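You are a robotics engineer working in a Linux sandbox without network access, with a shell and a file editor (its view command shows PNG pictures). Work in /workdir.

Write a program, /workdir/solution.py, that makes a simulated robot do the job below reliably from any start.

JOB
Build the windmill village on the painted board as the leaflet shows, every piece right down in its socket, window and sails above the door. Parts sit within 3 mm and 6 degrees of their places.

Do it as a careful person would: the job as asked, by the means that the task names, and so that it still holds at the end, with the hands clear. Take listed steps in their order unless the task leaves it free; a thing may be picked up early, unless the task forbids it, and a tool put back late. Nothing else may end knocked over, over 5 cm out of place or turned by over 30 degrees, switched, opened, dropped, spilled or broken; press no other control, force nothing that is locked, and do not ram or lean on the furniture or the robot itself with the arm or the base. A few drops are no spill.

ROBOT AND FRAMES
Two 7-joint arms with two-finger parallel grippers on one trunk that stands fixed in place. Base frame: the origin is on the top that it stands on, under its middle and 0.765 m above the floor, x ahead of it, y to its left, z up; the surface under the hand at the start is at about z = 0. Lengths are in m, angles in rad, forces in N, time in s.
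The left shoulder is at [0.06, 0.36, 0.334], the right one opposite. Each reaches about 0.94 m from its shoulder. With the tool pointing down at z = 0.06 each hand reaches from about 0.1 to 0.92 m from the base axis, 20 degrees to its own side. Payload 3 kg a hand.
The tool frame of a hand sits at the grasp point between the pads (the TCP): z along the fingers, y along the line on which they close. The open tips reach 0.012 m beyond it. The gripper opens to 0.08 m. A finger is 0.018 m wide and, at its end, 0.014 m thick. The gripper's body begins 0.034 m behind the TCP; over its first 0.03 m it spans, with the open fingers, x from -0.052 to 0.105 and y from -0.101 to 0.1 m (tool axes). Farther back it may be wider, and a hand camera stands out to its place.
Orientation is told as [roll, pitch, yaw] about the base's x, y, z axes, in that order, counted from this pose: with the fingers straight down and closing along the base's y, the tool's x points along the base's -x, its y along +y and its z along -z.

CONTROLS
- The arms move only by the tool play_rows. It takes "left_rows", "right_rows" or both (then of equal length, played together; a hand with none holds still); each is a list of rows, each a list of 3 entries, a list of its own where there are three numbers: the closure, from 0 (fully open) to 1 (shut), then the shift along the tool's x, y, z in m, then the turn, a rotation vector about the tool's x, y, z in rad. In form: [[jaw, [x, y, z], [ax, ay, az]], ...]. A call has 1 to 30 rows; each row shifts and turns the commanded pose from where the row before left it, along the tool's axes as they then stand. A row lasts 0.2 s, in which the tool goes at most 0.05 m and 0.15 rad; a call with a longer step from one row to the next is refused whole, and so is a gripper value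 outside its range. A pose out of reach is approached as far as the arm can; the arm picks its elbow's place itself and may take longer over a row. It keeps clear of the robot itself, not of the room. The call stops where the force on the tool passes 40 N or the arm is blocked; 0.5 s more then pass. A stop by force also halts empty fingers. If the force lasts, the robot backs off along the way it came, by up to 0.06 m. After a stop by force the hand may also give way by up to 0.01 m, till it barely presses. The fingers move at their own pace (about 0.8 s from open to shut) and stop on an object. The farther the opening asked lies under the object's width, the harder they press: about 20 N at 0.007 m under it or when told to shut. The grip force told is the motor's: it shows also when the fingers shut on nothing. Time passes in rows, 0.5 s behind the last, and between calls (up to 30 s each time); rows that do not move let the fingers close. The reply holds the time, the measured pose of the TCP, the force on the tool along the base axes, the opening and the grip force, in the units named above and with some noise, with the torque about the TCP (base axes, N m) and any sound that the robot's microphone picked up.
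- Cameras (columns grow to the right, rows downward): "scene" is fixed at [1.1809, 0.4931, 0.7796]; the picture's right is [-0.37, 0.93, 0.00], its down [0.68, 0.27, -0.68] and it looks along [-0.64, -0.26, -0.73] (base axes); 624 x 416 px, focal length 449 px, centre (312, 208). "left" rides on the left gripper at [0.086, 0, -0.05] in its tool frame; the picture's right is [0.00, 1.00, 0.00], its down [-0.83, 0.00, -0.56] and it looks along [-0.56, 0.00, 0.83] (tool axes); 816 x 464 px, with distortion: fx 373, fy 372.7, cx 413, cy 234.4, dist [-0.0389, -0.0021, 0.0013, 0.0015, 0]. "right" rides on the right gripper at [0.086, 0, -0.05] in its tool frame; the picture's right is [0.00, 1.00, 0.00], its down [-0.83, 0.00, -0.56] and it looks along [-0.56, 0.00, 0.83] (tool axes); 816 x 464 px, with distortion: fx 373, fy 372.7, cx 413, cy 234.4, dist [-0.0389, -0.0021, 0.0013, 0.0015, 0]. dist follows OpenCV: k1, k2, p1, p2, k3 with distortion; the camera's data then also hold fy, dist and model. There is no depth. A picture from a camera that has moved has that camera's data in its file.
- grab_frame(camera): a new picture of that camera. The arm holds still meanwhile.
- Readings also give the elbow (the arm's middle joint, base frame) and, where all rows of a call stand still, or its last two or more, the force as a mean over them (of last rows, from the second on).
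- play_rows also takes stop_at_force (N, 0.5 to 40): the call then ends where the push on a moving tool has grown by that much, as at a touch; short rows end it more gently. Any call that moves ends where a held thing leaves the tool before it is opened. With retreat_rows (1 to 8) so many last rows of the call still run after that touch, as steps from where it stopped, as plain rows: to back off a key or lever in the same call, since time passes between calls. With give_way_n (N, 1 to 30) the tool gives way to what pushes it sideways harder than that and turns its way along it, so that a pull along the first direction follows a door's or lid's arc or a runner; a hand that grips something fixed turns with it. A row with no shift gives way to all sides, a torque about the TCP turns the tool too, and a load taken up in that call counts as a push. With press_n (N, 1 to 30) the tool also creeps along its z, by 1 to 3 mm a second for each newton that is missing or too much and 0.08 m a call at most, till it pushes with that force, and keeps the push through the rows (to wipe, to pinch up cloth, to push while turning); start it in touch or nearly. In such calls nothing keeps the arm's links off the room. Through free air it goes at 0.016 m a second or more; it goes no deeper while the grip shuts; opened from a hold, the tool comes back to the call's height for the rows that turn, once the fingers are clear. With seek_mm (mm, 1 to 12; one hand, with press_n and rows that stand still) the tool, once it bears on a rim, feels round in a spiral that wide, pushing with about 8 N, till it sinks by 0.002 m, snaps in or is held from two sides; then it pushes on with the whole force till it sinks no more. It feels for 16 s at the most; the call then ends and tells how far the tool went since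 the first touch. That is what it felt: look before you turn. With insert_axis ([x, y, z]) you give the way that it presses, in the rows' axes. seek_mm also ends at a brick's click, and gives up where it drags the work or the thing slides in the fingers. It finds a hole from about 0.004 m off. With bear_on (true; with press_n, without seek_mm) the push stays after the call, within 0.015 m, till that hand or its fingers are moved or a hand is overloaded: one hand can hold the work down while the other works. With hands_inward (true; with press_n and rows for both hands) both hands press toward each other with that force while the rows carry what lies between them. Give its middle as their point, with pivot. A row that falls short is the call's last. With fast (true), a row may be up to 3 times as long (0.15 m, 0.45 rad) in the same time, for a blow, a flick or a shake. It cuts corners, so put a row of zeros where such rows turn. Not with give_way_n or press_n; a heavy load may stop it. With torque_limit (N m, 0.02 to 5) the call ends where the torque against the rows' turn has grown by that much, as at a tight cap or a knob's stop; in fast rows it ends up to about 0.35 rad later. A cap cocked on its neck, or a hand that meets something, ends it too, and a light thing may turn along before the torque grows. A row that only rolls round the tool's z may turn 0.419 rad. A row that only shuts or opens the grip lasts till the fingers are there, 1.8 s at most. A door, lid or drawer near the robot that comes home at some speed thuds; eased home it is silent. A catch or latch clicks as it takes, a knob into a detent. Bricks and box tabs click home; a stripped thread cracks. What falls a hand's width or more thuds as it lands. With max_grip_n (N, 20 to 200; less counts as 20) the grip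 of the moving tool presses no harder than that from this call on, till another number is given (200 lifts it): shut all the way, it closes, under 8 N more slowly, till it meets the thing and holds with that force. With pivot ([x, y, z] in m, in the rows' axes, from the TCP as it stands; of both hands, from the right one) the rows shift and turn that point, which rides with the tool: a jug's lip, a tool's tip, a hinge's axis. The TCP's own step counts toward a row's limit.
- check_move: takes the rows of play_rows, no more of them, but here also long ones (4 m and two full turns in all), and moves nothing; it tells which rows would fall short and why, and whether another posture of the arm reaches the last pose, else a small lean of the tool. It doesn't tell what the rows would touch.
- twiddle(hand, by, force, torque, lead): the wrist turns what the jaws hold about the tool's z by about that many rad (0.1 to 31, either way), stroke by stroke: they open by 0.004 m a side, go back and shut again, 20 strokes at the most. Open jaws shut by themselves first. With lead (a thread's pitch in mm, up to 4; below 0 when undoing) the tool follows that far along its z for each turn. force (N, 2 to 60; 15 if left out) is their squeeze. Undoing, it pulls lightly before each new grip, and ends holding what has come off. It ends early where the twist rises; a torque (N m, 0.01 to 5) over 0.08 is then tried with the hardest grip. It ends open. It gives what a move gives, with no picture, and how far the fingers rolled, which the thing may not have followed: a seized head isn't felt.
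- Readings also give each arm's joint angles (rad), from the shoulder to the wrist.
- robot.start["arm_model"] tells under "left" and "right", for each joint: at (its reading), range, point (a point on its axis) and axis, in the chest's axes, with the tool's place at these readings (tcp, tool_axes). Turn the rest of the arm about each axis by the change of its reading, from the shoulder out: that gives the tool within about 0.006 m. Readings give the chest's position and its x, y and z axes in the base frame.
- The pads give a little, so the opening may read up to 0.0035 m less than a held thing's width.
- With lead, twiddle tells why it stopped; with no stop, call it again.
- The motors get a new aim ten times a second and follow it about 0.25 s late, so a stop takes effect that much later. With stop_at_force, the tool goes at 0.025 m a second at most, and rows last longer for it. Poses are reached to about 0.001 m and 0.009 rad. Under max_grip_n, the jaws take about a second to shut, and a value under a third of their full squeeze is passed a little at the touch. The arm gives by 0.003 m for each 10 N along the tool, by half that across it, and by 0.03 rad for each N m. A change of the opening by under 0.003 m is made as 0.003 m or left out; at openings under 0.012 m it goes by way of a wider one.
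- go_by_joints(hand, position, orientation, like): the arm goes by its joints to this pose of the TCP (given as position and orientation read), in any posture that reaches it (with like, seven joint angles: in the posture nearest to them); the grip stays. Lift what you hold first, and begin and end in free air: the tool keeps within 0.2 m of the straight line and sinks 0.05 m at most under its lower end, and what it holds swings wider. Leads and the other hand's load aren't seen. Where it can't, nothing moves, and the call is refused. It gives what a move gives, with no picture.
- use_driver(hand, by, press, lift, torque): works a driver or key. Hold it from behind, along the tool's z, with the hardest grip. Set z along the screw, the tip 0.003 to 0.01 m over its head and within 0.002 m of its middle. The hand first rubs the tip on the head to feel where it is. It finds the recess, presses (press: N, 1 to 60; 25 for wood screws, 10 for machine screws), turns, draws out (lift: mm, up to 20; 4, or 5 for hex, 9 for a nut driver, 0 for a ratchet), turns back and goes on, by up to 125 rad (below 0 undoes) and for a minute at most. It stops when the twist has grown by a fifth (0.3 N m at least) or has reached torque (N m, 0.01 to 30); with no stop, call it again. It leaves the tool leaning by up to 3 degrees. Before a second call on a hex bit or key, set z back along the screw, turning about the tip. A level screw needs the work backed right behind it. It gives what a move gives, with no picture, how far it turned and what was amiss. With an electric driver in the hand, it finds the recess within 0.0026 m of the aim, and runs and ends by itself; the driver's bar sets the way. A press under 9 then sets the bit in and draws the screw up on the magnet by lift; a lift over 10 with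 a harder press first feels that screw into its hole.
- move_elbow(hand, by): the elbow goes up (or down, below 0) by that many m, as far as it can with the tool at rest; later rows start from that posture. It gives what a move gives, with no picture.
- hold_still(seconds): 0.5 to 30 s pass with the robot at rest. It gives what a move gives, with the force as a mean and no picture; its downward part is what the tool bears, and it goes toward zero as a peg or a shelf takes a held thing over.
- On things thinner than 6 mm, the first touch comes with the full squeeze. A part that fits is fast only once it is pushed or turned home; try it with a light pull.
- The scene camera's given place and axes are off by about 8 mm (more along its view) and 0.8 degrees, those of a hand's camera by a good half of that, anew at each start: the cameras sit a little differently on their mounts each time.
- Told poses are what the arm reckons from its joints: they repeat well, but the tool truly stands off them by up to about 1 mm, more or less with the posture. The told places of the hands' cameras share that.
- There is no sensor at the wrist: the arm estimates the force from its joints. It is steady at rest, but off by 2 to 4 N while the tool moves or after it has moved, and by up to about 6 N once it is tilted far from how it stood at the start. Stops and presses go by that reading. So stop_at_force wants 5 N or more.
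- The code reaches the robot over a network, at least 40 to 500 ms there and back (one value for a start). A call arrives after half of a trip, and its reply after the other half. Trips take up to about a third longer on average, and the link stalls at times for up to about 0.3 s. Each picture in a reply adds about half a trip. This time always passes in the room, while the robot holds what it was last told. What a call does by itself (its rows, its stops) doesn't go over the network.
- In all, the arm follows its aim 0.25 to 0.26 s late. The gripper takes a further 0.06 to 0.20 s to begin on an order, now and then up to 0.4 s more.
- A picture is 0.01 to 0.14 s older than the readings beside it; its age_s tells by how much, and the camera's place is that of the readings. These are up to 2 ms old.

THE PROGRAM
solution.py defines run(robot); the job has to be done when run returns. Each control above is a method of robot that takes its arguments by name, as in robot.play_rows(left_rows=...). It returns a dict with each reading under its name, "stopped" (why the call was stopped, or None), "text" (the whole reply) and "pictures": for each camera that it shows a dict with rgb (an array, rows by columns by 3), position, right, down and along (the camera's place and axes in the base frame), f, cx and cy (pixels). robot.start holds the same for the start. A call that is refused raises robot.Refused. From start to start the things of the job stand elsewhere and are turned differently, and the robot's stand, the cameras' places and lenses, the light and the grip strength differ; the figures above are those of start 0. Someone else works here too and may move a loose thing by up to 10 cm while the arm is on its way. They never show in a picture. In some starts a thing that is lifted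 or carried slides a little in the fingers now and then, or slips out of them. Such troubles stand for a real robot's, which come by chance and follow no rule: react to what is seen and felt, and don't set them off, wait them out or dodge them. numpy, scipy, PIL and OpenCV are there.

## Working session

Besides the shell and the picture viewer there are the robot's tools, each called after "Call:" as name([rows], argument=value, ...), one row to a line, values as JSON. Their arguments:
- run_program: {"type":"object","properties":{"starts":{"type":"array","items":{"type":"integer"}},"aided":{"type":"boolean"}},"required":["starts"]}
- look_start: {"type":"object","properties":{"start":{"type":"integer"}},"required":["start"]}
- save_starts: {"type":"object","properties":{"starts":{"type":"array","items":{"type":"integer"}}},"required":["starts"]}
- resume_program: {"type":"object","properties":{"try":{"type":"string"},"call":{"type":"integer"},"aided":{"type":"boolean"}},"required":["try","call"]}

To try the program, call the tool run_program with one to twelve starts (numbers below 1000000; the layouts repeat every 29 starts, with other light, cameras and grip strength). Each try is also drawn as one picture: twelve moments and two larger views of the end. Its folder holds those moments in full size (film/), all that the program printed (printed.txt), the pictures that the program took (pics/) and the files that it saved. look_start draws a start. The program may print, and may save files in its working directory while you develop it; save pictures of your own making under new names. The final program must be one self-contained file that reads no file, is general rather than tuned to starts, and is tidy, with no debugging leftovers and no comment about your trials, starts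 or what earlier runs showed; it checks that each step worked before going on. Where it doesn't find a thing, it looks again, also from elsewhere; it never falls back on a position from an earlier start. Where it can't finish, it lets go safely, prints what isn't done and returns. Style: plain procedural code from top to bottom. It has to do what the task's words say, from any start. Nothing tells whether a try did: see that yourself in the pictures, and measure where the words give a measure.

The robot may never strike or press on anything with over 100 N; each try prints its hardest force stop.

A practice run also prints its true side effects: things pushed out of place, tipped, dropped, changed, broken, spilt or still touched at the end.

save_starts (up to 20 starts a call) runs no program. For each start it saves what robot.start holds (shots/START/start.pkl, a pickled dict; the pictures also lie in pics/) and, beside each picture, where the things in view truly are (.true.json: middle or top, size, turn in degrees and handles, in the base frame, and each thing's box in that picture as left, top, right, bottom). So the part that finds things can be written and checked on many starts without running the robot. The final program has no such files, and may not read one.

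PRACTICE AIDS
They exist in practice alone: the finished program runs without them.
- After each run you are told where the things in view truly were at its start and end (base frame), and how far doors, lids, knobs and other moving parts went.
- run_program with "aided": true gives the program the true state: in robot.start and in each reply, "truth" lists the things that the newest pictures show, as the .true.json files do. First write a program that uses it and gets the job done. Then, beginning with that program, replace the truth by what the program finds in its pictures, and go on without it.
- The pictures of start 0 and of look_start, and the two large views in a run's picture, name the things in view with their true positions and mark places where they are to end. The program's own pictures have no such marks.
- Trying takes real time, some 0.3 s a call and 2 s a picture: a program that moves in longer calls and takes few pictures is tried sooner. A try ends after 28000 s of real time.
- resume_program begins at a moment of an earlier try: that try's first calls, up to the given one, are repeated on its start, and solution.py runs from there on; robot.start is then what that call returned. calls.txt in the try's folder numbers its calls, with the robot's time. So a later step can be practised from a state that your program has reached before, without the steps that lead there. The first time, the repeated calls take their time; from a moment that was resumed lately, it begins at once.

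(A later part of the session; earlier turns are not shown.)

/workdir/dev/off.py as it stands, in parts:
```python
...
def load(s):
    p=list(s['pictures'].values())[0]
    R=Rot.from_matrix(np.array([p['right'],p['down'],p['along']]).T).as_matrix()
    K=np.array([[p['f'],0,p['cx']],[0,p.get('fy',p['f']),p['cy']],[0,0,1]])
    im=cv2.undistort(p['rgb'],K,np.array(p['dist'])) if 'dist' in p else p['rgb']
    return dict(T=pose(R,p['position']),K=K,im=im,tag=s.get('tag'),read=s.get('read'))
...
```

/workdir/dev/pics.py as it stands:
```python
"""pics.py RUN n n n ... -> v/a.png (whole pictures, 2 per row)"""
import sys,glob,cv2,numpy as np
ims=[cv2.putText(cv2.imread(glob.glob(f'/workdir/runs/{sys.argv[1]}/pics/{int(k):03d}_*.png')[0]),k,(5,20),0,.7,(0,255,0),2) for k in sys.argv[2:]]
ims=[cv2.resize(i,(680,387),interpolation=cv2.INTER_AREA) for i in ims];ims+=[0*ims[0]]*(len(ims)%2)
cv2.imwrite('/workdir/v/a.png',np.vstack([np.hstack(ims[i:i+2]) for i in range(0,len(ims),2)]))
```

Call:
run_program(starts=[152,191,136,138,105,106,97,93])

```text
start 152: the program ran to its end; ended at 1996 s after 1073 calls; force stops 0; side effects: flower jug tipped; stock bunch tipped; flower jug was pushed out of place; stock bunch was pushed out of place; picture: runs/037_start152/film.png
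truly, at the start (base frame, m): painted village board middle [0.592, -0.151, 0.01], turned 92.0 degrees; mill tower foot middle [0.706, -0.347, 0.038], turned 2.0 degrees; mill tower top middle [0.811, -0.417, 0.033], turned 106.0 degrees; well roof middle [0.668, -0.416, 0.039], turned 90.0 degrees; mill roof middle [0.862, -0.218, 0.026], turned -156.0 degrees; sail cross middle [0.718, 0.257, 0.022], turned 90.0 degrees; tall cypress middle [0.61, 0.05, 0.071], turned 90.0 degrees; stone well middle [0.707, -0.431, 0.024], turned -137.0 degrees; stone bridge middle [0.866, 0.166, 0.02], turned 151.0 degrees; little olive tree middle [0.533, 0.118, 0.034], turned 52.0 degrees; clay donkey middle [0.657, 0.143, 0.037], turned 140.0 degrees; short cypress middle [0.773, -0.265, 0.012], turned 67.0 degrees; teapot lid middle [0.215, -0.84, 0.146], turned 0.0 degrees; strawberry tartlet middle [0.435, -0.86, 0.035], turned 0.0 degrees; teapot middle [0.221, -0.84, 0.074], turned -4.0 degrees; raspberry tartlet middle [0.394, -0.895, 0.029], turned 0.0 degrees
truly, at the end (base frame, m): painted village board middle [0.592, -0.151, 0.01], turned 92.0 degrees; mill tower foot middle [0.744, -0.196, 0.03], turned -15.0 degrees; mill tower top middle [0.811, -0.417, 0.033], turned 106.0 degrees; well roof middle [0.669, -0.416, 0.039], turned 90.0 degrees; mill roof middle [0.862, -0.218, 0.026], turned -156.0 degrees; sail cross middle [0.718, 0.257, 0.022], turned 90.0 degrees; tall cypress middle [0.693, 0.088, 0.02], turned -38.0 degrees; stone well middle [0.707, -0.431, 0.024], turned -137.0 degrees; stone bridge middle [0.866, 0.166, 0.02], turned 151.0 degrees; little olive tree middle [0.533, 0.118, 0.034], turned 52.0 degrees; clay donkey middle [0.657, 0.144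, 0.037], turned 140.0 degrees; short cypress middle [0.842, -0.142, 0.012], turned -30.0 degrees; village piece tray middle [0.72, 0.12, 0.014], turned 90.0 degrees; village piece tray middle [0.707, -0.422, 0.012], turned 89.0 degrees; flower bunch middle [0.518, -0.104, 0.115], turned 13.0 degrees; flower jug middle [0.513, -0.393, 0.056], turned -13.0 degrees
GAVE UP tower foot
GAVE UP tower top
GAVE UP mill roof
GAVE UP tall cypress

start 191: the program ran to its end; ended at 2213 s after 1564 calls; force stops 0; side effects: none; picture: runs/037_start191/film.png
truly, at the start (base frame, m): painted village board middle [0.554, 0.18, 0.01], turned -180.0 degrees; mill tower foot middle [0.752, 0.395, 0.038], turned 153.0 degrees; mill tower top middle [0.854, 0.43, 0.033], turned 158.0 degrees; well roof middle [0.656, 0.405, 0.036], turned 91.0 degrees; mill roof middle [0.755, 0.269, 0.034], turned -120.0 degrees; sail cross middle [0.35, 0.332, 0.03], turned -178.0 degrees; tall cypress middle [0.366, 0.213, 0.07], turned -175.0 degrees; stone well middle [0.841, 0.324, 0.024], turned 137.0 degrees; stone bridge middle [0.22, 0.346, 0.023], turned -164.0 degrees; little olive tree middle [0.245, 0.208, 0.041], turned 106.0 degrees; clay donkey middle [0.418, 0.402, 0.019], turned 46.0 degrees; short cypress middle [0.844, 0.264, 0.02], turned 40.0 degrees; windmill leaflet middle [0.515, -0.065, 0.133], turned 177.0 degrees; village piece tray middle [0.314, 0.328, 0.014], turned 174.0 degrees; flower bunch middle [0.926, -0.019, 0.254], turned 90.0 degrees; flower jug middle [0.946, -0.001, 0.101], turned 40.0 degrees
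truly, at the end (base frame, m): painted village board middle [0.554, 0.18, 0.01], turned -180.0 degrees; mill tower foot middle [0.599, 0.146, 0.04], turned -179.0 degrees; mill tower top middle [0.599, 0.141, 0.087], turned -179.0 degrees; well roof middle [0.636, 0.229, 0.046], turned -180.0 degrees; mill roof middle [0.599, 0.144, 0.13], turned -178.0 degrees; sail cross middle [0.598, 0.175, 0.133], turned 94.0 degrees; tall cypress middle [0.533, 0.112, 0.073], turned 110.0 degrees; stone well middle [0.637, 0.229, 0.026], turned 35.0 degrees; stone bridge middle [0.495, 0.224, 0.026], turned -180.0 degrees; little olive tree middle [0.459, 0.129, 0.044], turned -52.0 degrees; clay donkey middle [0.561, 0.231, 0.039], turned -180.0 degrees; short cypress middle [0.657, 0.115, 0.053], turned -33.0 degrees
The village is built.

start 136: the program ran to its end; ended at 1782 s after 782 calls; force stops 0; side effects: flower jug tipped; stock bunch tipped; flower jug was pushed out of place; stock bunch was pushed out of place; picture: runs/037_start136/film.png
truly, at the start (base frame, m): painted village board middle [0.583, -0.149, 0.01], turned 90.0 degrees; mill tower foot middle [0.813, -0.46, 0.038], turned 127.0 degrees; mill tower top middle [0.819, -0.23, 0.025], turned -60.0 degrees; well roof middle [0.625, -0.379, 0.046], turned 90.0 degrees; mill roof middle [0.712, -0.37, 0.034], turned 150.0 degrees; sail cross middle [0.69, 0.167, 0.03], turned -96.0 degrees; tall cypress middle [0.608, 0.05, 0.071], turned 89.0 degrees; stone well middle [0.715, -0.473, 0.024], turned 90.0 degrees; stone bridge middle [0.83, 0.161, 0.024], turned 104.0 degrees; little olive tree middle [0.527, 0.097, 0.034], turned 109.0 degrees; clay donkey middle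 [0.796, 0.053, 0.037], turned 173.0 degrees; short cypress middle [0.661, -0.446, 0.02], turned -167.0 degrees; flower bunch middle [0.381, -0.526, 0.254], turned 0.0 degrees; strawberry tartlet middle [0.435, -0.86, 0.035], turned 0.0 degrees; teapot middle [0.221, -0.84, 0.074], turned -4.0 degrees; raspberry tartlet middle [0.394, -0.895, 0.029], turned 0.0 degrees
truly, at the end (base frame, m): painted village board middle [0.583, -0.149, 0.01], turned 90.0 degrees; mill tower foot middle [0.733, -0.239, 0.03], turned -165.0 degrees; mill tower top middle [0.819, -0.23, 0.025], turned -60.0 degrees; well roof middle [0.633, -0.377, 0.046], turned 90.0 degrees; mill roof middle [0.723, -0.369, 0.034], turned 150.0 degrees; sail cross middle [0.693, 0.171, 0.03], turned -96.0 degrees; tall cypress middle [0.412, 0.251, 0.012], turned -100.0 degrees; stone well middle [0.726, -0.472, 0.024], turned 90.0 degrees; stone bridge middle [0.833, 0.163, 0.024], turned 103.0 degrees; little olive tree middle [0.527, 0.097, 0.034], turned 109.0 degrees; clay donkey middle [0.798, 0.056, 0.037], turned 172.0 degrees; short cypress middle [0.493, 0.182, 0.012], turned -26.0 degrees; village piece tray middle [0.723, 0.123, 0.014], turned 88.0 degrees; flower bunch middle [0.511, -0.144, 0.116], turned 18.0 degrees; windmill leaflet middle [0.337, -0.14, 0.133], turned 83.0 degrees
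GAVE UP tower foot
GAVE UP tower top
GAVE UP mill roof
GAVE UP tall cypress

start 138: the program ran to its end; ended at 2396 s after 1513 calls; force stops 0; side effects: none; picture: runs/037_start138/film.png
truly, at the start (base frame, m): painted village board middle [0.549, 0.183, 0.01], turned -180.0 degrees; mill tower foot middle [0.634, 0.37, 0.03], turned -85.0 degrees; mill tower top middle [0.769, 0.309, 0.033], turned 124.0 degrees; well roof middle [0.789, 0.427, 0.021], turned 156.0 degrees; mill roof middle [0.519, 0.414, 0.026], turned -108.0 degrees; sail cross middle [0.28, 0.42, 0.03], turned -28.0 degrees; tall cypress middle [0.35, 0.208, 0.071], turned 179.0 degrees; stone well middle [0.859, 0.274, 0.024], turned 168.0 degrees; stone bridge middle [0.177, 0.299, 0.02], turned -180.0 degrees; little olive tree middle [0.276, 0.15, 0.034], turned 149.0 degrees; clay donkey middle [0.168, 0.415, 0.021], turned -85.0 degrees; short cypress middle [0.832, 0.367, 0.02], turned 88.0 degrees; windmill leaflet middle [0.526, -0.04, 0.133], turned 177.0 degrees; flower bunch middle [0.926, -0.019, 0.254], turned 90.0 degrees; village piece tray middle [0.282, 0.319, 0.014], turned 179.0 degrees
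truly, at the end (base frame, m): painted village board middle [0.549, 0.183, 0.01], turned 180.0 degrees; mill tower foot middle [0.594, 0.148, 0.04], turned 180.0 degrees; mill tower top middle [0.595, 0.142, 0.087], turned 180.0 degrees; well roof middle [0.632, 0.231, 0.046], turned 0.0 degrees; mill roof middle [0.594, 0.145, 0.13], turned -180.0 degrees; sail cross middle [0.594, 0.176, 0.133], turned -87.0 degrees; tall cypress middle [0.527, 0.115, 0.073], turned 75.0 degrees; stone well middle [0.632, 0.231, 0.026], turned 112.0 degrees; stone bridge middle [0.491, 0.228, 0.026], turned 0.0 degrees; little olive tree middle [0.454, 0.133, 0.044], turned 154.0 degrees; clay donkey middle [0.171, 0.414, 0.021], turned -84.0 degrees; short cypress middle [0.652, 0.117, 0.053], turned -10.0 degrees
truly, parts that move: giftbox right inner wall turns from 90 (shut) to 0 (open) degrees: 0 at the start, 0 to 0 on the way, 0 at the end
GAVE UP donkey
The village is built.

start 105: the program ran to its end; ended at 1750 s after 1080 calls; force stops 0; side effects: none; picture: runs/037_start105/film.png
truly, at the start (base frame, m): painted village board middle [0.549, 0.183, 0.01], turned 180.0 degrees; mill tower foot middle [0.753, 0.395, 0.038], turned 25.0 degrees; mill tower top middle [0.648, 0.416, 0.025], turned 0.0 degrees; well roof middle [0.787, 0.282, 0.023], turned 97.0 degrees; mill roof middle [0.858, 0.396, 0.034], turned 128.0 degrees; sail cross middle [0.317, 0.326, 0.03], turned 179.0 degrees; tall cypress middle [0.35, 0.208, 0.071], turned 179.0 degrees; stone well middle [0.857, 0.306, 0.024], turned 179.0 degrees; stone bridge middle [0.163, 0.29, 0.02], turned -164.0 degrees; little olive tree middle [0.243, 0.133, 0.034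], turned 115.0 degrees; clay donkey middle [0.205, 0.432, 0.037], turned -90.0 degrees; short cypress middle [0.647, 0.312, 0.012], turned 28.0 degrees; village piece tray middle [0.282, 0.319, 0.014], turned 179.0 degrees; windmill leaflet middle [0.543, -0.052, 0.133], turned 177.0 degrees; flower bunch middle [0.926, -0.019, 0.254], turned 90.0 degrees; village piece tray middle [0.822, 0.307, 0.012], turned 179.0 degrees
truly, at the end (base frame, m): painted village board middle [0.549, 0.183, 0.01], turned -180.0 degrees; mill tower foot middle [0.594, 0.148, 0.04], turned -180.0 degrees; mill tower top middle [0.594, 0.143, 0.087], turned 180.0 degrees; well roof middle [0.632, 0.231, 0.046], turned 0.0 degrees; mill roof middle [0.594, 0.146, 0.13], turned 179.0 degrees; sail cross middle [0.595, 0.177, 0.133], turned 98.0 degrees; tall cypress middle [0.527, 0.115, 0.073], turned 56.0 degrees; stone well middle [0.633, 0.231, 0.026], turned 103.0 degrees; stone bridge middle [0.491, 0.228, 0.026], turned -180.0 degrees; little olive tree middle [0.454, 0.133, 0.044], turned 122.0 degrees; clay donkey middle [0.557, 0.233, 0.039], turned 180.0 degrees; short cypress middle [0.652, 0.117, 0.053], turned -151.0 degrees
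The village is built.

start 106: the program ran to its end; ended at 1379 s after 1040 calls; force stops 0; side effects: none; picture: runs/037_start106/film.png
truly, at the start (base frame, m): painted village board middle [0.549, 0.183, 0.01], turned 180.0 degrees; mill tower foot middle [0.751, 0.388, 0.038], turned 37.0 degrees; mill tower top middle [0.871, 0.401, 0.033], turned 129.0 degrees; well roof middle [0.81, 0.227, 0.026], turned 163.0 degrees; mill roof middle [0.619, 0.443, 0.026], turned 8.0 degrees; sail cross middle [0.317, 0.326, 0.03], turned 179.0 degrees; tall cypress middle [0.35, 0.208, 0.071], turned 179.0 degrees; stone well middle [0.844, 0.329, 0.024], turned -16.0 degrees; stone bridge middle [0.174, 0.409, 0.02], turned 18.0 degrees; little olive tree middle [0.265, 0.16, 0.034], turned -90.0 degrees; clay donkey middle [0.209, 0.326, 0.037], turned 83.0 degrees; short cypress middle [0.639, 0.33, 0.012], turned 39.0 degrees; windmill leaflet middle [0.527, -0.036, 0.133], turned 179.0 degrees; flower bunch middle [0.926, -0.019, 0.254], turned 90.0 degrees; village piece tray middle [0.282, 0.319, 0.014], turned 179.0 degrees; flower jug middle [0.946, -0.001, 0.101], turned 40.0 degrees
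truly, at the end (base frame, m): painted village board middle [0.549, 0.183, 0.01], turned -180.0 degrees; mill tower foot middle [0.594, 0.148, 0.04], turned -180.0 degrees; mill tower top middle [0.595, 0.143, 0.087], turned 180.0 degrees; well roof middle [0.631, 0.229, 0.046], turned 0.0 degrees; mill roof middle [0.595, 0.146, 0.13], turned 180.0 degrees; sail cross middle [0.595, 0.177, 0.133], turned 89.0 degrees; tall cypress middle [0.527, 0.115, 0.073], turned 75.0 degrees; stone well middle [0.632, 0.231, 0.026], turned -28.0 degrees; stone bridge middle [0.491, 0.228, 0.026], turned -180.0 degrees; little olive tree middle [0.454, 0.133, 0.044], turned -91.0 degrees; clay donkey middle [0.556, 0.233, 0.039], turned -179.0 degrees; short cypress middle [0.652, 0.117, 0.053], turned -31.0 degrees
The village is built.

start 97: the program ran to its end; ended at 2413 s after 1389 calls; force stops 0; side effects: none; picture: runs/037_start97/film.png
truly, at the start (base frame, m): painted village board middle [0.549, 0.183, 0.01], turned -180.0 degrees; mill tower foot middle [0.623, 0.38, 0.03], turned -144.0 degrees; mill tower top middle [0.864, 0.401, 0.033], turned 129.0 degrees; well roof middle [0.783, 0.263, 0.039], turned 155.0 degrees; mill roof middle [0.751, 0.407, 0.034], turned 132.0 degrees; sail cross middle [0.358, 0.389, 0.03], turned -77.0 degrees; tall cypress middle [0.35, 0.208, 0.071], turned 179.0 degrees; stone well middle [0.816, 0.273, 0.024], turned -148.0 degrees; stone bridge middle [0.191, 0.41, 0.024], turned -75.0 degrees; little olive tree middle [0.284, 0.201, 0.042], turned -177.0 degrees; clay donkey middle [0.204, 0.293, 0.037], turned -159.0 degrees; short cypress middle [0.863, 0.331, 0.02], turned -150.0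 degrees; windmill leaflet middle [0.526, -0.039, 0.133], turned 176.0 degrees; flower bunch middle [0.926, -0.019, 0.254], turned 90.0 degrees; flower jug middle [0.946, -0.001, 0.101], turned 40.0 degrees; village piece tray middle [0.282, 0.319, 0.014], turned 179.0 degrees
truly, at the end (base frame, m): painted village board middle [0.549, 0.183, 0.01], turned -180.0 degrees; mill tower foot middle [0.593, 0.149, 0.04], turned -180.0 degrees; mill tower top middle [0.594, 0.144, 0.087], turned -180.0 degrees; well roof middle [0.632, 0.231, 0.046], turned -180.0 degrees; mill roof middle [0.593, 0.147, 0.13], turned -179.0 degrees; sail cross middle [0.593, 0.178, 0.133], turned -179.0 degrees; tall cypress middle [0.527, 0.115, 0.073], turned -112.0 degrees; stone well middle [0.632, 0.231, 0.026], turned -119.0 degrees; stone bridge middle [0.492, 0.228, 0.026], turned 0.0 degrees; little olive tree middle [0.454, 0.133, 0.044], turned 86.0 degrees; clay donkey middle [0.556, 0.233, 0.039], turned -179.0 degrees; short cypress middle [0.652, 0.118, 0.053], turned -45.0 degrees
The village is built.

start 93: the program ran to its end; ended at 2287 s after 1713 calls; force stops 0; side effects: none; picture: runs/037_start93/film.png
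truly, at the start (base frame, m): painted village board middle [0.554, 0.202, 0.01], turned -179.0 degrees; mill tower foot middle [0.765, 0.411, 0.038], turned -146.0 degrees; mill tower top middle [0.873, 0.408, 0.033], turned 129.0 degrees; well roof middle [0.616, 0.373, 0.036], turned -167.0 degrees; mill roof middle [0.843, 0.298, 0.034], turned -179.0 degrees; sail cross middle [0.283, 0.324, 0.03], turned -177.0 degrees; tall cypress middle [0.333, 0.212, 0.071], turned 176.0 degrees; stone well middle [0.652, 0.433, 0.016], turned -32.0 degrees; stone bridge middle [0.181, 0.392, 0.024], turned 79.0 degrees; little olive tree middle [0.301, 0.117, 0.034], turned 122.0 degrees; clay donkey middle [0.361, 0.441, 0.037], turned 123.0 degrees; short cypress middle [0.86, 0.223, 0.051], turned 179.0 degrees; village piece tray middle [0.272, 0.327, 0.014], turned 176.0 degrees; windmill leaflet middle [0.54, -0.073, 0.133], turned 180.0 degrees; flower bunch middle [0.926, -0.019, 0.254], turned 90.0 degrees
truly, at the end (base frame, m): painted village board middle [0.554, 0.203, 0.01], turned -179.0 degrees; mill tower foot middle [0.599, 0.168, 0.04], turned -179.0 degrees; mill tower top middle [0.599, 0.163, 0.087], turned -179.0 degrees; well roof middle [0.636, 0.257, 0.045], turned -179.0 degrees; mill roof middle [0.599, 0.166, 0.13], turned -179.0 degrees; sail cross middle [0.599, 0.197, 0.133], turned 94.0 degrees; tall cypress middle [0.533, 0.134, 0.073], turned 91.0 degrees; stone well middle [0.636, 0.252, 0.026], turned 5.0 degrees; stone bridge middle [0.495, 0.247, 0.026], turned -180.0 degrees; little olive tree middle [0.459, 0.151, 0.044], turned 112.0 degrees; clay donkey middle [0.56, 0.253, 0.039], turned -179.0 degrees; short cypress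 middle [0.658, 0.138, 0.053], turned 14.0 degrees; village piece tray middle [0.272, 0.327, 0.014], turned 176.0 degrees; windmill leaflet middle [0.54, -0.073, 0.133], turned 180.0 degrees; village piece tray middle [0.831, 0.314, 0.012], turned 179.0 degrees
GAVE UP well roof
```

```bash
cd /workdir; python3 dev/lg.py 037 | cut -c1-260; head -12 runs/037_start152/log.txt | cut -c1-200; head -8 runs/037_start136/log.txt | cut -c1-200; for r in 152 136; do awk '$2==1 && $1<300 {printf "%s |", $1; for(i=17;i<=23;i++) printf " %.2f",$i; print ""}' runs/037_start$r/swings.txt | grep -B3 -A3 " -0.8[3-7] .* 2.[34]"; done
```

```text
# 037_start105 2394 c1056 e
   c663 well roof: rest seat t seat t
   c819 stone bridge: rest app(0,1) seat
   c897 donkey: rest seat
# 037_start106 2022 c1019 e
   c455 short cypress: seat t boardF*2
   c541 olive tree: ASTRAY@543 seat t
   c772 stone bridge: rest t seat
   c851 donkey: rest seat
   c979 sail cross(2): ASTRAY@979*2
# 037_start136 3378 c765 en
   c79 tower foot: scan9 rest*2 LAY FAILED@332 rest*2 TIME LIMIT@384 GAVE UP@384*3
   c384 tall cypress: rest*9 TIME LIMIT@633 GAVE UP@633
   c633 short cypress: rest LAY FAILED@657 rest*4 TOTAL LIMIT@765
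# 037_start138 3198 c1487 e
   c79 tower foot: scan9['donkey'] seat t
   c463 short cypress: rest seat t rest seat t seat t
   c955 stone bridge: rest app(0,2) REFUSED@979*2 t seat
   c1044 donkey: scan9['donkey'] ASTRAY@1357 scan14 rest TIME LIMIT@1403 GAVE UP@1403
# 037_start152 3300 c1067 e
   c79 tower foot: calibrate left False@233*6 scan6['olive tree', 'sail cross', 'stone bridge'] scan3['olive tree', 'sail cross', 'stone bridge'] rest*2 TIME LIMIT@488 GAVE UP@488*3
   c488 tall cypress: NOLOOK@500 scan3['olive tree', 'sail cross', 'stone bridge'] PLAN@553*2 scan3 PLAN@645*2 scan3 PLAN@705*2 scan3 PLAN@765*2 scan3 PLAN@825*2 scan3 PLAN@884*2 scan3 TIME LIMIT@938 GAVE UP@938
   c938 short cypress: rest*5 TOTAL LIMIT@1067
# 037_start191 3058 c1537 e
   c459 short cypress: rest seat t
   c544 olive tree: rest seat t
   c780 well roof: NOLOOK@789 scan3 seat t seat t
   c954 stone bridge: rest REFUSED@978 t seat boardF
   c1053 donkey: rest seat
   c1135 tower top(2): rest
   c1218 sail cross(2): NOLOOK@1228 scan3 seat
   c1339 well roof(2): seat t seat t
# 037_start93 3300 c1686 e
   c500 olive tree: seat ASTRAY@509 t seat t
   c779 stone bridge: rest app(0,2) t seat
   c919 tower top(2): rest
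   c1086 well roof(2): seat t*3 seat t seat t seat t*3 seat TIME LIMIT@1455 GAVE UP@1455
   c1604 donkey(2): ASTRAY@1604
   c1686 donkey(2): TOTAL LIMIT@1686
# 037_start97 3057 c1366 e
   c369 tall cypress: seat t seat t
   c486 short cypress: spare STOP@511 INSERT FAILED@514 scan3['short cypress'] scan9 seat t
   c926 well roof: rest seat t
   c1012 stone bridge: seat REFUSED@1035
   c1055 donkey: rest seat
   c1188 sail cross(2): ASTRAY@1189
 166 c79 tall 6676 6668
 166 c79 == tower foot
 211 c108 calibrate right True 5.2 1.7 -8.7 0.2 -0.2 0.0 board 592.2 -150.9 19.1 0.0 0.0 91.7
 443 c233 calibrate left False False board 592.2 -150.9 19.1 0.0 0.0 91.7
 509 c264 calibrate left False False board 592.2 -150.9 19.1 0.0 0.0 91.7
 572 c295 calibrate left False False board 592.2 -150.9 19.1 0.0 0.0 91.7
 628 c325 calibrate left False False board 592.2 -150.9 19.1 0.0 0.0 91.7
 678 c356 calibrate left False False board 592.2 -150.9 19.1 0.0 0.0 91.7
 732 c386 calibrate left False False board 592.2 -150.9 19.1 0.0 0.0 91.7
 813 c386 recognise 6 scans; missing ['olive tree', 'sail cross', 'stone bridge']
 865 c400  look r tower foot True 0.78 3 mid [ 706.5 -347.1   38.1] tilt 0  
 989 c445 recognise 3 scans; missing ['olive tree', 'sail cross', 'stone bridge']
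 179 c79 tall 9347 9339
 179 c79 == tower foot
 235 c111 calibrate right True 5.4 4.9 -3.6 0.1 -0.3 -0.5 board 583.0 -148.8 18.9 0.0 0.0 90.0
 509 c232 calibrate left True 0.7 -0.5 5.2 -0.0 0.1 0.0 board 583.0 -148.8 18.9 0.0 0.0 90.0
 657 c277 recognise 9 scans; missing []
 696 c286  look r tower foot True 0.78 2 mid [ 813.1 -459.9   38. ] tilt 0  
 814 c286   plan r rest [ 730.5 -243.2] t0 w 55 at [ 0.  0. 47.] tilts 0 0
 909 c318  look r tower foot True 0.79 2 mid [ 732.2 -238.7   29.8] tilt 0  
193 | 0.16 0.37 -0.01 1.85 0.37 1.42 0.52
196 | 0.20 0.39 0.03 1.82 0.39 1.41 0.58
199 | -0.39 -0.23 -0.00 2.11 0.20 1.50 0.29
200 | -1.02 -0.85 0.02 2.40 0.01 1.60 -0.02
195 | 0.24 0.29 -0.07 1.81 0.39 1.52 0.58
198 | 0.27 0.32 -0.04 1.78 0.41 1.50 0.64
201 | -0.34 -0.26 -0.04 2.09 0.21 1.55 0.32
202 | -1.03 -0.85 0.02 2.40 0.01 1.60 -0.01
279 | -0.54 0.03 0.05 1.88 -0.38 1.27 -1.53
280 | 0.09 0.90 -0.05 1.36 -0.79 0.94 -3.03
283 | -0.22 0.97 0.08 1.11 0.04 1.08 -1.76
```

View /workdir/runs/037_start136/film.png

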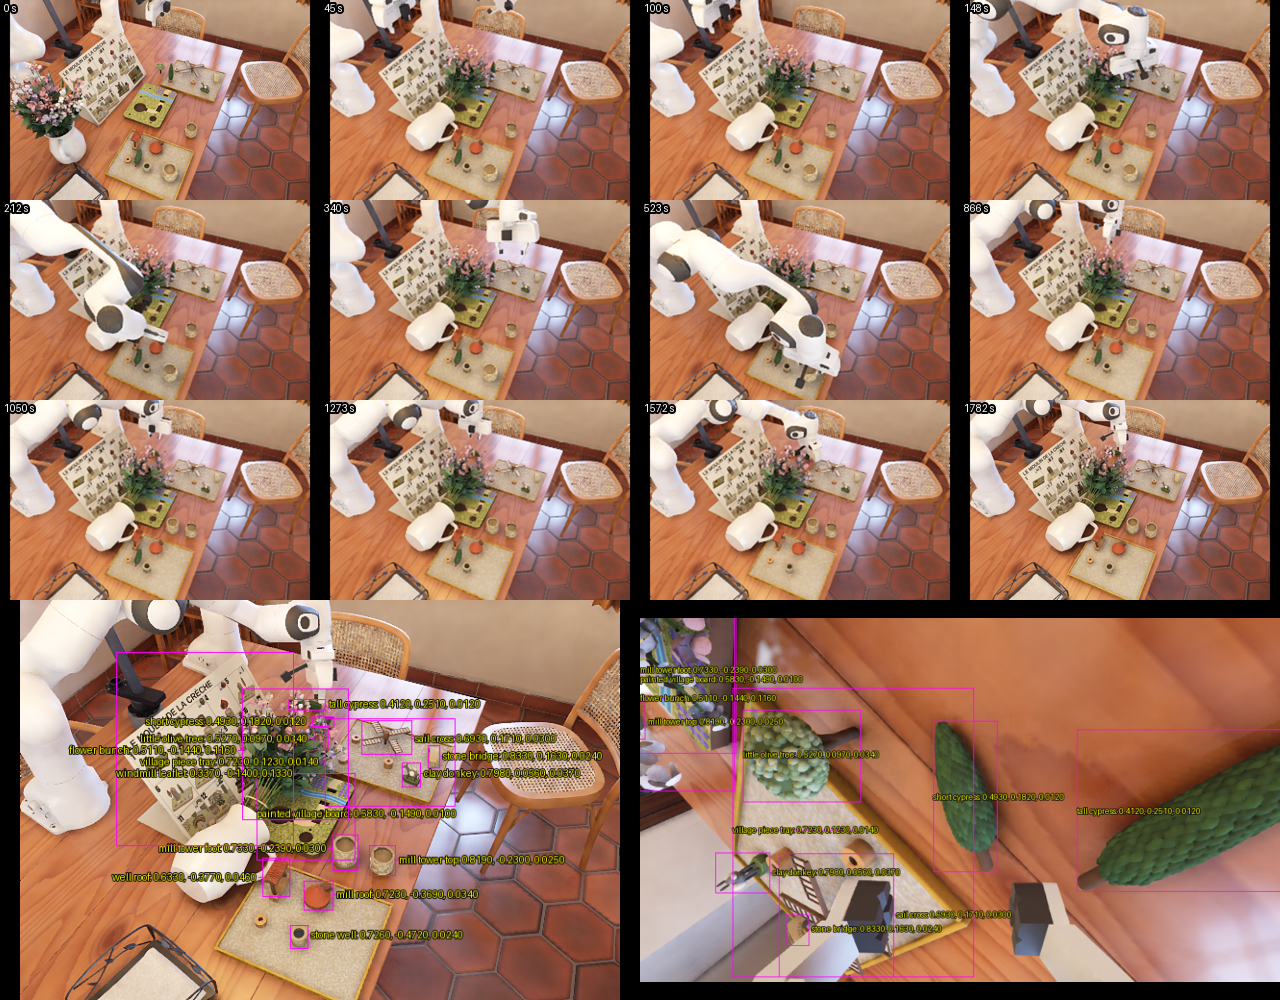

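```bash
cd /workdir && head -14 runs/037_start136/calls.txt | tr '\n' ';'; echo; head -14 runs/036_start123/calls.txt | tr '\n' ';'; echo; for r in 037_start136 037_start152 036_start123; do awk '$1<30 {printf "%s %s|", $1,$2; for(i=3;i<=9;i++) printf " %.2f",$i; printf " ->"; for(i=17;i<=23;i++) printf " %.2f",$i; print ""}' runs/$r/swings.txt | head -4; done; diff <(sed -n '/^def begin/,/^def build/p' runs/036_start123/solution.py | head -22) <(sed -n '/^def begin/,/^def build/p' runs/037_start136/solution.py | head -22); sed -n '/^def begin/,/^def build/p' runs/035_start94/solution.py | head -22 | tail -12; python3 dev/pics.py 037_start136 0 $(ls runs/037_start136/pics | grep left.png | sed -n '2p;7p;12p' | cut -d_ -f1)
```

```text
1 8.6 s play_rows;2 10.0 s play_rows;3 16.9 s play_rows;4 20.7 s go_by_joints;5 24.3 s go_by_joints;6 25.6 s hold_still;7 25.9 s grab_frame;8 27.3 s go_by_joints;9 28.7 s hold_still;10 29.1 s grab_frame;11 30.4 s go_by_joints;12 31.7 s hold_still;13 32.0 s grab_frame;14 33.4 s go_by_joints;
1 8.4 s play_rows;2 10.4 s play_rows;3 13.4 s play_rows;4 16.9 s go_by_joints;5 20.1 s go_by_joints;6 21.3 s hold_still;7 21.4 s grab_frame;8 22.4 s go_by_joints;9 23.5 s hold_still;10 23.6 s grab_frame;11 24.6 s go_by_joints;12 25.6 s hold_still;13 25.8 s grab_frame;14 26.9 s go_by_joints;
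        glide(job, hand, shift(Z * (0.38 - job["aim"][hand][2, 3])) @ job["aim"][hand])
    glide(job, "right", pose(FINGERS_DOWN, SHOULDER["right"] + (0.26, 0.15, 0.1)))
    look_around(job, "left")
    return job


def build(job):
def begin(robot):
    if 'job' in _OPT:
        job=_pickle.load(open(_OPT['job'],'rb')); job.update(robot=robot,kit=build_kit()); job.setdefault('lost',{}); job.setdefault('moves',0); job.setdefault('bumps',[]); job.setdefault('tight',False); job['seated']=set(job['seated']); _S['n']=int(_OPT['job'].split('job')[-1][:-4])
    else: job=_begin(robot)
    _S['job']=job
```

View /workdir/v/a.png

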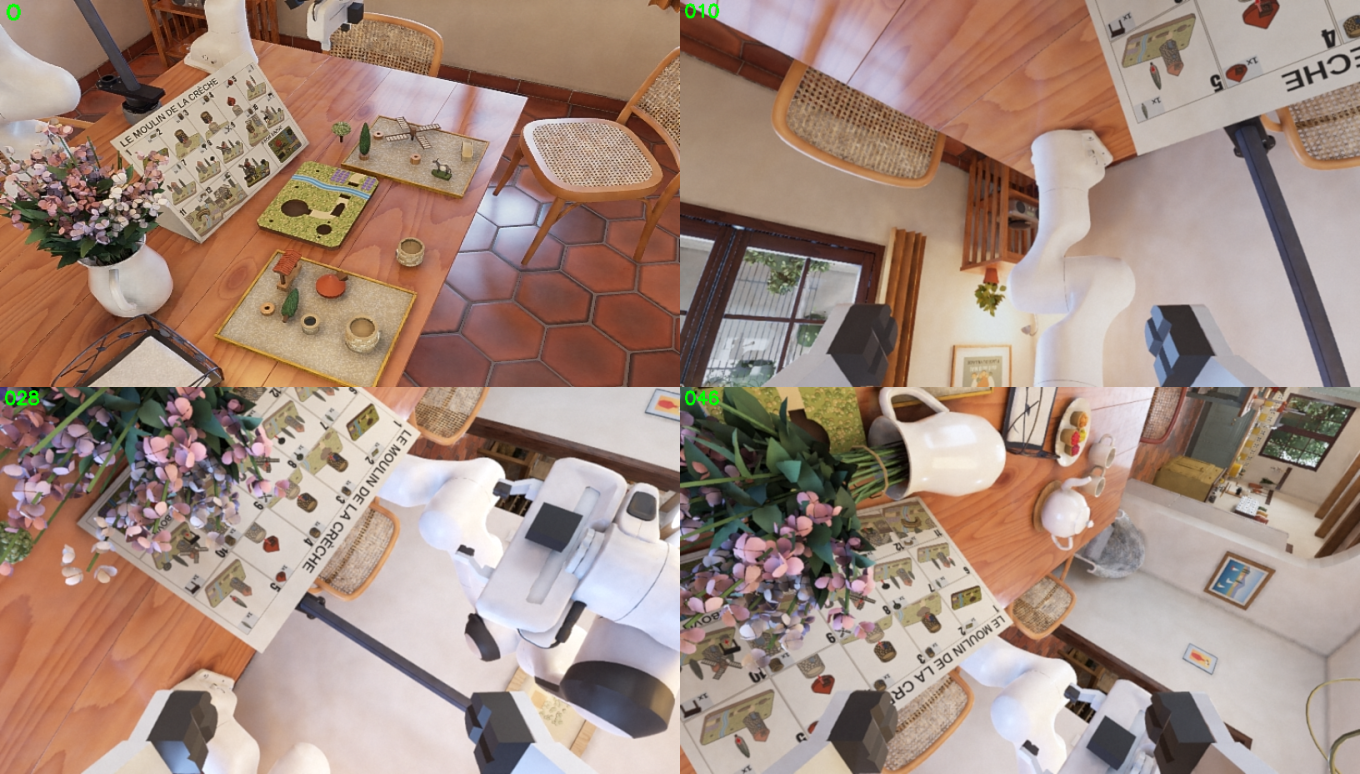

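```bash
cd /workdir && python3 - <<'EOF'
import json,glob,re,numpy as np
seen={}
for d in glob.glob('runs/*_start*')+glob.glob('shots/*'):
    s=int(re.findall(r'\d+',d)[-1])
    try: seen[s]=[np.round(np.array(json.load(open(f'{d}/pics/000_{h}.json'))['position'])+(.086,0,-.05),2).tolist() for h in('left','right')]
    except Exception: pass
for s in sorted(seen,key=lambda s:(s%29,s)): print('L%d'%(s%29),s,*seen[s],end=' | ')
EOF
python3 - <<'EOF'
import cv2,numpy as np
ims=[cv2.resize(cv2.imread(f'/workdir/runs/037_start{s}/pics/000_{c}.png'),(612,380)) for s in (136,152) for c in ('right','left')]
cv2.imwrite('/workdir/v/a.png',np.vstack([np.hstack(ims[:2]),np.hstack(ims[2:])]))
EOF
```

```text
L0 0 [0.53, 0.41, 0.3] [0.55, -0.02, 0.28] | L0 29 [0.47, 0.48, 0.28] [0.68, -0.01, 0.26] | L1 1 [0.5, 0.45, 0.29] [0.6, -0.04, 0.31] | L1 30 [0.46, 0.49, 0.35] [0.58, -0.08, 0.3] | L2 2 [0.41, 0.53, 0.35] [0.59, -0.03, 0.29] | L2 31 [0.47, 0.48, 0.33] [0.48, 0.03, 0.29] | L3 3 [0.51, 0.4, 0.27] [0.62, -0.07, 0.3] | L4 4 [0.49, 0.46, 0.3] [0.62, -0.02, 0.3] | L5 5 [0.42, 0.53, 0.35] [0.69, -0.36, 0.24] | L6 6 [0.33, 0.43, 0.33] [0.69, -0.36, 0.24] | L6 93 [0.48, 0.45, 0.28] [0.69, -0.36, 0.28] | L7 7 [0.55, 0.08, 0.33] [0.38, -0.3, 0.26] | L7 152 [0.56, 0.15, 0.35] [0.38, -0.8, 0.27] | L8 8 [0.42, 0.44, 0.35] [0.61, -0.03, 0.26] | L9 9 [0.47, 0.48, 0.29] [0.57, -0.0, 0.34] | L10 39 [0.41, 0.39, 0.25] [0.61, -0.01, 0.29] | L10 97 [0.47, 0.47, 0.32] [0.61, 0.04, 0.27] | L11 11 [0.44, 0.4, 0.32] [0.63, -0.04, 0.28] | L12 12 [0.52, 0.47, 0.28] [0.52, -0.05, 0.32] | L13 13 [0.5, 0.45, 0.26] [0.67, 0.01, 0.26] | L14 14 [0.49, 0.45, 0.27] [0.57, -0.05, 0.33] | L15 15 [0.5, 0.39, 0.27] [0.63, -0.05, 0.3] | L16 16 [0.46, 0.48, 0.31] [0.55, -0.02, 0.28] | L17 17 [0.42, 0.53, 0.35] [0.48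, 0.01, 0.34] | L17 191 [0.34, 0.46, 0.31] [0.6, 0.04, 0.31] | L18 18 [0.37, 0.4, 0.28] [0.69, -0.36, 0.28] | L18 105 [0.5, 0.45, 0.27] [0.69, -0.36, 0.27] | L19 19 [0.48, 0.41, 0.27] [0.62, 0.04, 0.35] | L19 106 [0.46, 0.51, 0.34] [0.56, -0.06, 0.33] | L20 20 [0.61, 0.09, 0.25] [0.38, -0.3, 0.28] | L20 136 [0.52, 0.09, 0.35] [0.38, -0.79, 0.32] | L21 21 [0.41, 0.5, 0.33] [0.52, 0.05, 0.25] | L22 22 [0.44, 0.51, 0.35] [0.52, 0.02, 0.25] | L22 138 [0.46, 0.49, 0.35] [0.52, 0.07, 0.31] | L23 23 [0.47, 0.48, 0.34] [0.61, 0.02, 0.27] | L24 24 [0.49, 0.46, 0.28] [0.6, -0.05, 0.3] | L25 25 [0.5, 0.49, 0.34] [0.62, 0.0, 0.29] | L26 26 [0.5, 0.45, 0.24] [0.52, -0.02, 0.32] | L27 27 [0.44, 0.47, 0.35] [0.65, 0.0, 0.26] | L28 28 [0.4, 0.49, 0.29] [0.54, 0.03, 0.29] | 
```

View /workdir/v/a.png

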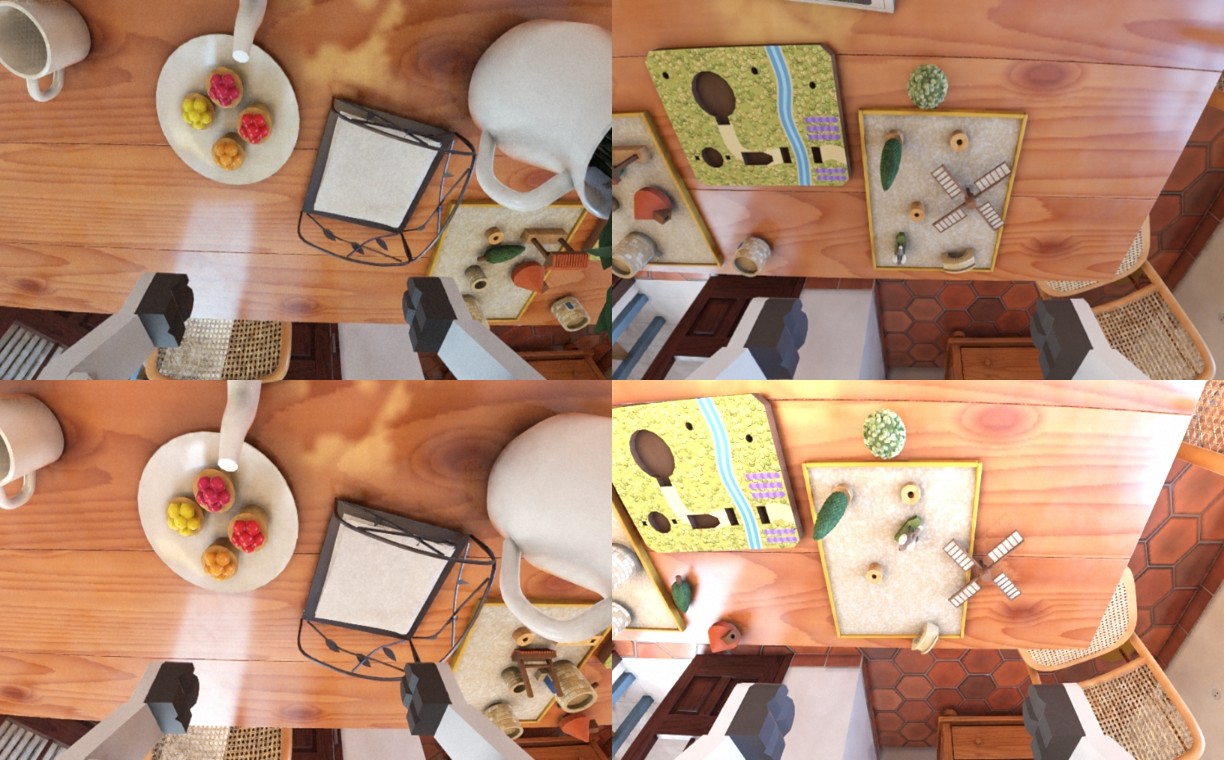

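Call:
save_starts(starts=[152,181,210,239,268,297,326,355,384,413,136,165,194,223,252,281,310,339,368,397])

```text
shots/152: start.pkl, pics/000_scene.true.json, pics/000_right.true.json, pics/000_left.true.json
shots/181: start.pkl, pics/000_scene.true.json, pics/000_right.true.json, pics/000_left.true.json
shots/210: start.pkl, pics/000_scene.true.json, pics/000_right.true.json, pics/000_left.true.json
shots/239: start.pkl, pics/000_scene.true.json, pics/000_right.true.json, pics/000_left.true.json
shots/268: start.pkl, pics/000_scene.true.json, pics/000_right.true.json, pics/000_left.true.json
shots/297: start.pkl, pics/000_scene.true.json, pics/000_right.true.json, pics/000_left.true.json
shots/326: start.pkl, pics/000_scene.true.json, pics/000_right.true.json, pics/000_left.true.json
shots/355: start.pkl, pics/000_scene.true.json, pics/000_right.true.json, pics/000_left.true.json
shots/384: start.pkl, pics/000_scene.true.json, pics/000_right.true.json, pics/000_left.true.json
shots/413: start.pkl, pics/000_scene.true.json, pics/000_right.true.json, pics/000_left.true.json
shots/136: start.pkl, pics/000_scene.true.json, pics/000_right.true.json, pics/000_left.true.json
shots/165: start.pkl, pics/000_scene.true.json, pics/000_right.true.json, pics/000_left.true.json
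shots/194: start.pkl, pics/000_scene.true.json, pics/000_right.true.json, pics/000_left.true.json
shots/223: start.pkl, pics/000_scene.true.json, pics/000_right.true.json, pics/000_left.true.json
shots/252: start.pkl, pics/000_scene.true.json, pics/000_right.true.json, pics/000_left.true.json
shots/281: start.pkl, pics/000_scene.true.json, pics/000_right.true.json, pics/000_left.true.json
shots/310: start.pkl, pics/000_scene.true.json, pics/000_right.true.json, pics/000_left.true.json
shots/339: start.pkl, pics/000_scene.true.json, pics/000_right.true.json, pics/000_left.true.json
shots/368: start.pkl, pics/000_scene.true.json, pics/000_right.true.json, pics/000_left.true.json
shots/397: start.pkl, pics/000_scene.true.json, pics/000_right.true.json, pics/000_left.true.json
```

Call:
save_starts(starts=[121,150,179,208,122,151,180,209,134,163,192,221,220,249,278,307,167,196,157,186])

```text
shots/121: start.pkl, pics/000_scene.true.json, pics/000_right.true.json, pics/000_left.true.json
shots/150: start.pkl, pics/000_scene.true.json, pics/000_right.true.json, pics/000_left.true.json
shots/179: start.pkl, pics/000_scene.true.json, pics/000_right.true.json, pics/000_left.true.json
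shots/208: start.pkl, pics/000_scene.true.json, pics/000_right.true.json, pics/000_left.true.json
shots/122: start.pkl, pics/000_scene.true.json, pics/000_right.true.json, pics/000_left.true.json
shots/151: start.pkl, pics/000_scene.true.json, pics/000_right.true.json, pics/000_left.true.json
shots/180: start.pkl, pics/000_scene.true.json, pics/000_right.true.json, pics/000_left.true.json
shots/209: start.pkl, pics/000_scene.true.json, pics/000_right.true.json, pics/000_left.true.json
shots/134: start.pkl, pics/000_scene.true.json, pics/000_right.true.json, pics/000_left.true.json
shots/163: start.pkl, pics/000_scene.true.json, pics/000_right.true.json, pics/000_left.true.json
shots/192: start.pkl, pics/000_scene.true.json, pics/000_right.true.json, pics/000_left.true.json
shots/221: start.pkl, pics/000_scene.true.json, pics/000_right.true.json, pics/000_left.true.json
shots/220: start.pkl, pics/000_scene.true.json, pics/000_right.true.json, pics/000_left.true.json
shots/249: start.pkl, pics/000_scene.true.json, pics/000_right.true.json, pics/000_left.true.json
shots/278: start.pkl, pics/000_scene.true.json, pics/000_right.true.json, pics/000_left.true.json
shots/307: start.pkl, pics/000_scene.true.json, pics/000_right.true.json, pics/000_left.true.json
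shots/167: start.pkl, pics/000_scene.true.json, pics/000_right.true.json, pics/000_left.true.json
shots/196: start.pkl, pics/000_scene.true.json, pics/000_right.true.json, pics/000_left.true.json
shots/157: start.pkl, pics/000_scene.true.json, pics/000_right.true.json, pics/000_left.true.json
shots/186: start.pkl, pics/000_scene.true.json, pics/000_right.true.json, pics/000_left.true.json
```

```bash
cd /workdir && python3 - <<'EOF'
import pickle,glob,re,numpy as np,json
seen={}
for d in glob.glob('shots/*'):
    s=int(re.findall(r'\d+',d)[-1])
    if s>100 or s in (7,20):
        p=pickle.load(open(d+'/start.pkl','rb')); seen[s]=p
for s in sorted(seen,key=lambda s:(s%29,s)):
    p=seen[s];print('L%d'%(s%29),*[' '.join('%d'%round(v*100) for v in p[h+'_position'])+',' for h in('left','right')],end='| ')
print()
for s in (136,152,7): print(seen[s]['right_joint angles'],seen[s]['right_elbow'],seen[s]['right_orientation'])
T={}
for s in (136,152,7,20):
  for f in glob.glob(f'shots/{s}/pics/*.true.json'):
    for t in json.load(open(f))['things']:
        if t['centre'][1]<-.5 or 'leaf' in t['name']: T[t['name']]=(t['centre'],t['size'],t['foot_top_z'])
for k,v in T.items(): print(k,v)
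EOF
sed -n '/^def make_ready/,/^def /p;/^def calibrate/,/^def /p' src/g_board.py | head -60
```

```text
L5 42 42 25, 69 -36 25,| L5 48 47 29, 69 -36 24,| L5 48 48 33, 69 -36 24,| L5 43 53 28, 69 -36 24,| L6 46 49 25, 69 -36 25,| L6 47 48 30, 69 -36 24,| L6 44 50 35, 69 -36 24,| L6 49 46 30, 69 -36 24,| L7 55 8 33, 38 -30 26,| L7 56 15 35, 38 -80 27,| L7 55 10 29, 38 -30 30,| L7 65 15 31, 45 -28 35,| L7 61 10 34, 39 -30 28,| L7 55 8 35, 39 -29 30,| L7 57 11 29, 39 -29 30,| L7 59 13 32, 57 -36 31,| L7 56 7 31, 38 -79 31,| L7 64 18 27, 38 -30 35,| L7 59 12 34, 53 -37 27,| L12 45 50 33, 55 3 26,| L12 47 48 31, 53 2 28,| L17 47 45 35, 62 7 32,| L17 43 50 35, 52 2 24,| L17 40 50 25, 63 -2 33,| L17 45 50 35, 60 0 28,| L18 48 47 33, 69 -36 24,| L18 45 51 34, 69 -36 24,| L18 45 50 32, 69 -36 24,| L18 50 43 29, 69 -36 24,| L20 61 9 24, 38 -30 28,| L20 52 9 35, 38 -79 32,| L20 56 14 29, 56 -32 28,| L20 66 18 27, 38 -79 26,| L20 57 7 33, 47 -27 31,| L20 55 8 27, 39 -79 27,| L20 64 18 27, 38 -30 25,| L20 64 20 24, 39 -79 33,| L20 63 12 31, 38 -79 33,| L20 56 7 34, 52 -36 30,| L20 55 14 25, 52 -27 32,| L22 44 40 32, 52 5 35,| L22 42 52 35, 55 -3 33,| 
[-0.913, -0.009, -0.014, 2.107, 0.0, 1.044, -0.927] [0.1079, -0.424, 0.651] [0.0, 0.0, 0.0]
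[-0.941, 0.051, 0.007, 2.175, 0.0, 0.916, -0.932] [0.1181, -0.439, 0.645] [0.0, 0.0, 0.0]
[0.082, -0.63, 0.098, 2.862, 0.073, 0.908, 0.115] [-0.0599, -0.3619, 0.638] [0.0, 0.0, 0.0]
flower bunch ([0.381, -0.526, 0.254], [0.321, 0.229, 0.497], [0.006, 0.503])
strawberry tartlet ([0.435, -0.86, 0.035], [0.046, 0.046, 0.052], [0.009, 0.061])
teapot ([0.221, -0.84, 0.074], [0.271, 0.15, 0.125], [0.012, 0.137])
raspberry tartlet ([0.394, -0.895, 0.029], [0.046, 0.046, 0.04], [0.009, 0.05])
teapot lid ([0.215, -0.84, 0.146], [0.092, 0.092, 0.048], [0.122, 0.17])
windmill leaflet ([0.338, -0.142, 0.133], [0.42, 0.193, 0.265], [0.0, 0.265])
flower jug ([0.399, -0.546, 0.101], [0.179, 0.133, 0.201], [0.0, 0.201])
def calibrate(job, hand):
    """Looks at the board from several sides to learn how the hand's camera sits and how it tints colours."""
    room = surroundings(job)
    views = []
    for x, y, distance in ((0, 0, 0.25), (-0.07, -0.03, 0.2), (0.07, -0.03, 0.2), (0, 0, 0.34), (0, -0.07, 0.22),
                           (-0.07, 0.04, 0.26), (0.07, 0.04, 0.26), (0, 0, 0.18)):
        target = carry(job["board"], (x, y, 0))
        cameras = camera_poses(target, bearings((55, 72, 90)), distance + np.array([0, 0.035, 0.07, 0.14]))
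        far = 20 * (norm(cameras[:, :3, 3] - target, axis=1) - distance)
        costs = far + 8 * (1 + cameras[:, 2, 2])
        if views:
            traces = np.einsum("nij,kij->nk", cameras[:, :3, :3], np.array([view["pose"][:3, :3] for view in views]))
            costs = far - 4 * np.minimum(1.2, np.arccos(np.clip((traces.max(1) - 1) / 2, -1, 1)))
        if bring_camera(job, hand, cameras, costs, room):
            views.append(snap(job, hand))
    if len(views) < 5:
        return False
    board, score = spot_board(views[0], job["board"][:3, 3], 0.27)
    solved = solve_mount(views, board) if score > 0.3 else None
    if solved is None:
        return False
    job["mount"][hand], views, board = solved
    if "paint" not in job:
        learn_board(job, views, spot_board(views[0], board[:3, 3], 0.18)[0] @ shift(Z * (board[2, 3] - BOARD_HEIGHT)))
    lawn = np.median([from_above(view, board, BOARD_HALF * MM, 2 * MM) for view in views], axis=(0, 1, 2))
    job["gain"][hand] = np.float32((178, 190, 118) / lawn)
    return True


def make_ready(job, hand):
def make_ready(job, hand):
    take_turn(job, hand)
    return hand in job["mount"] or calibrate(job, hand) or calibrate(job, hand)
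```

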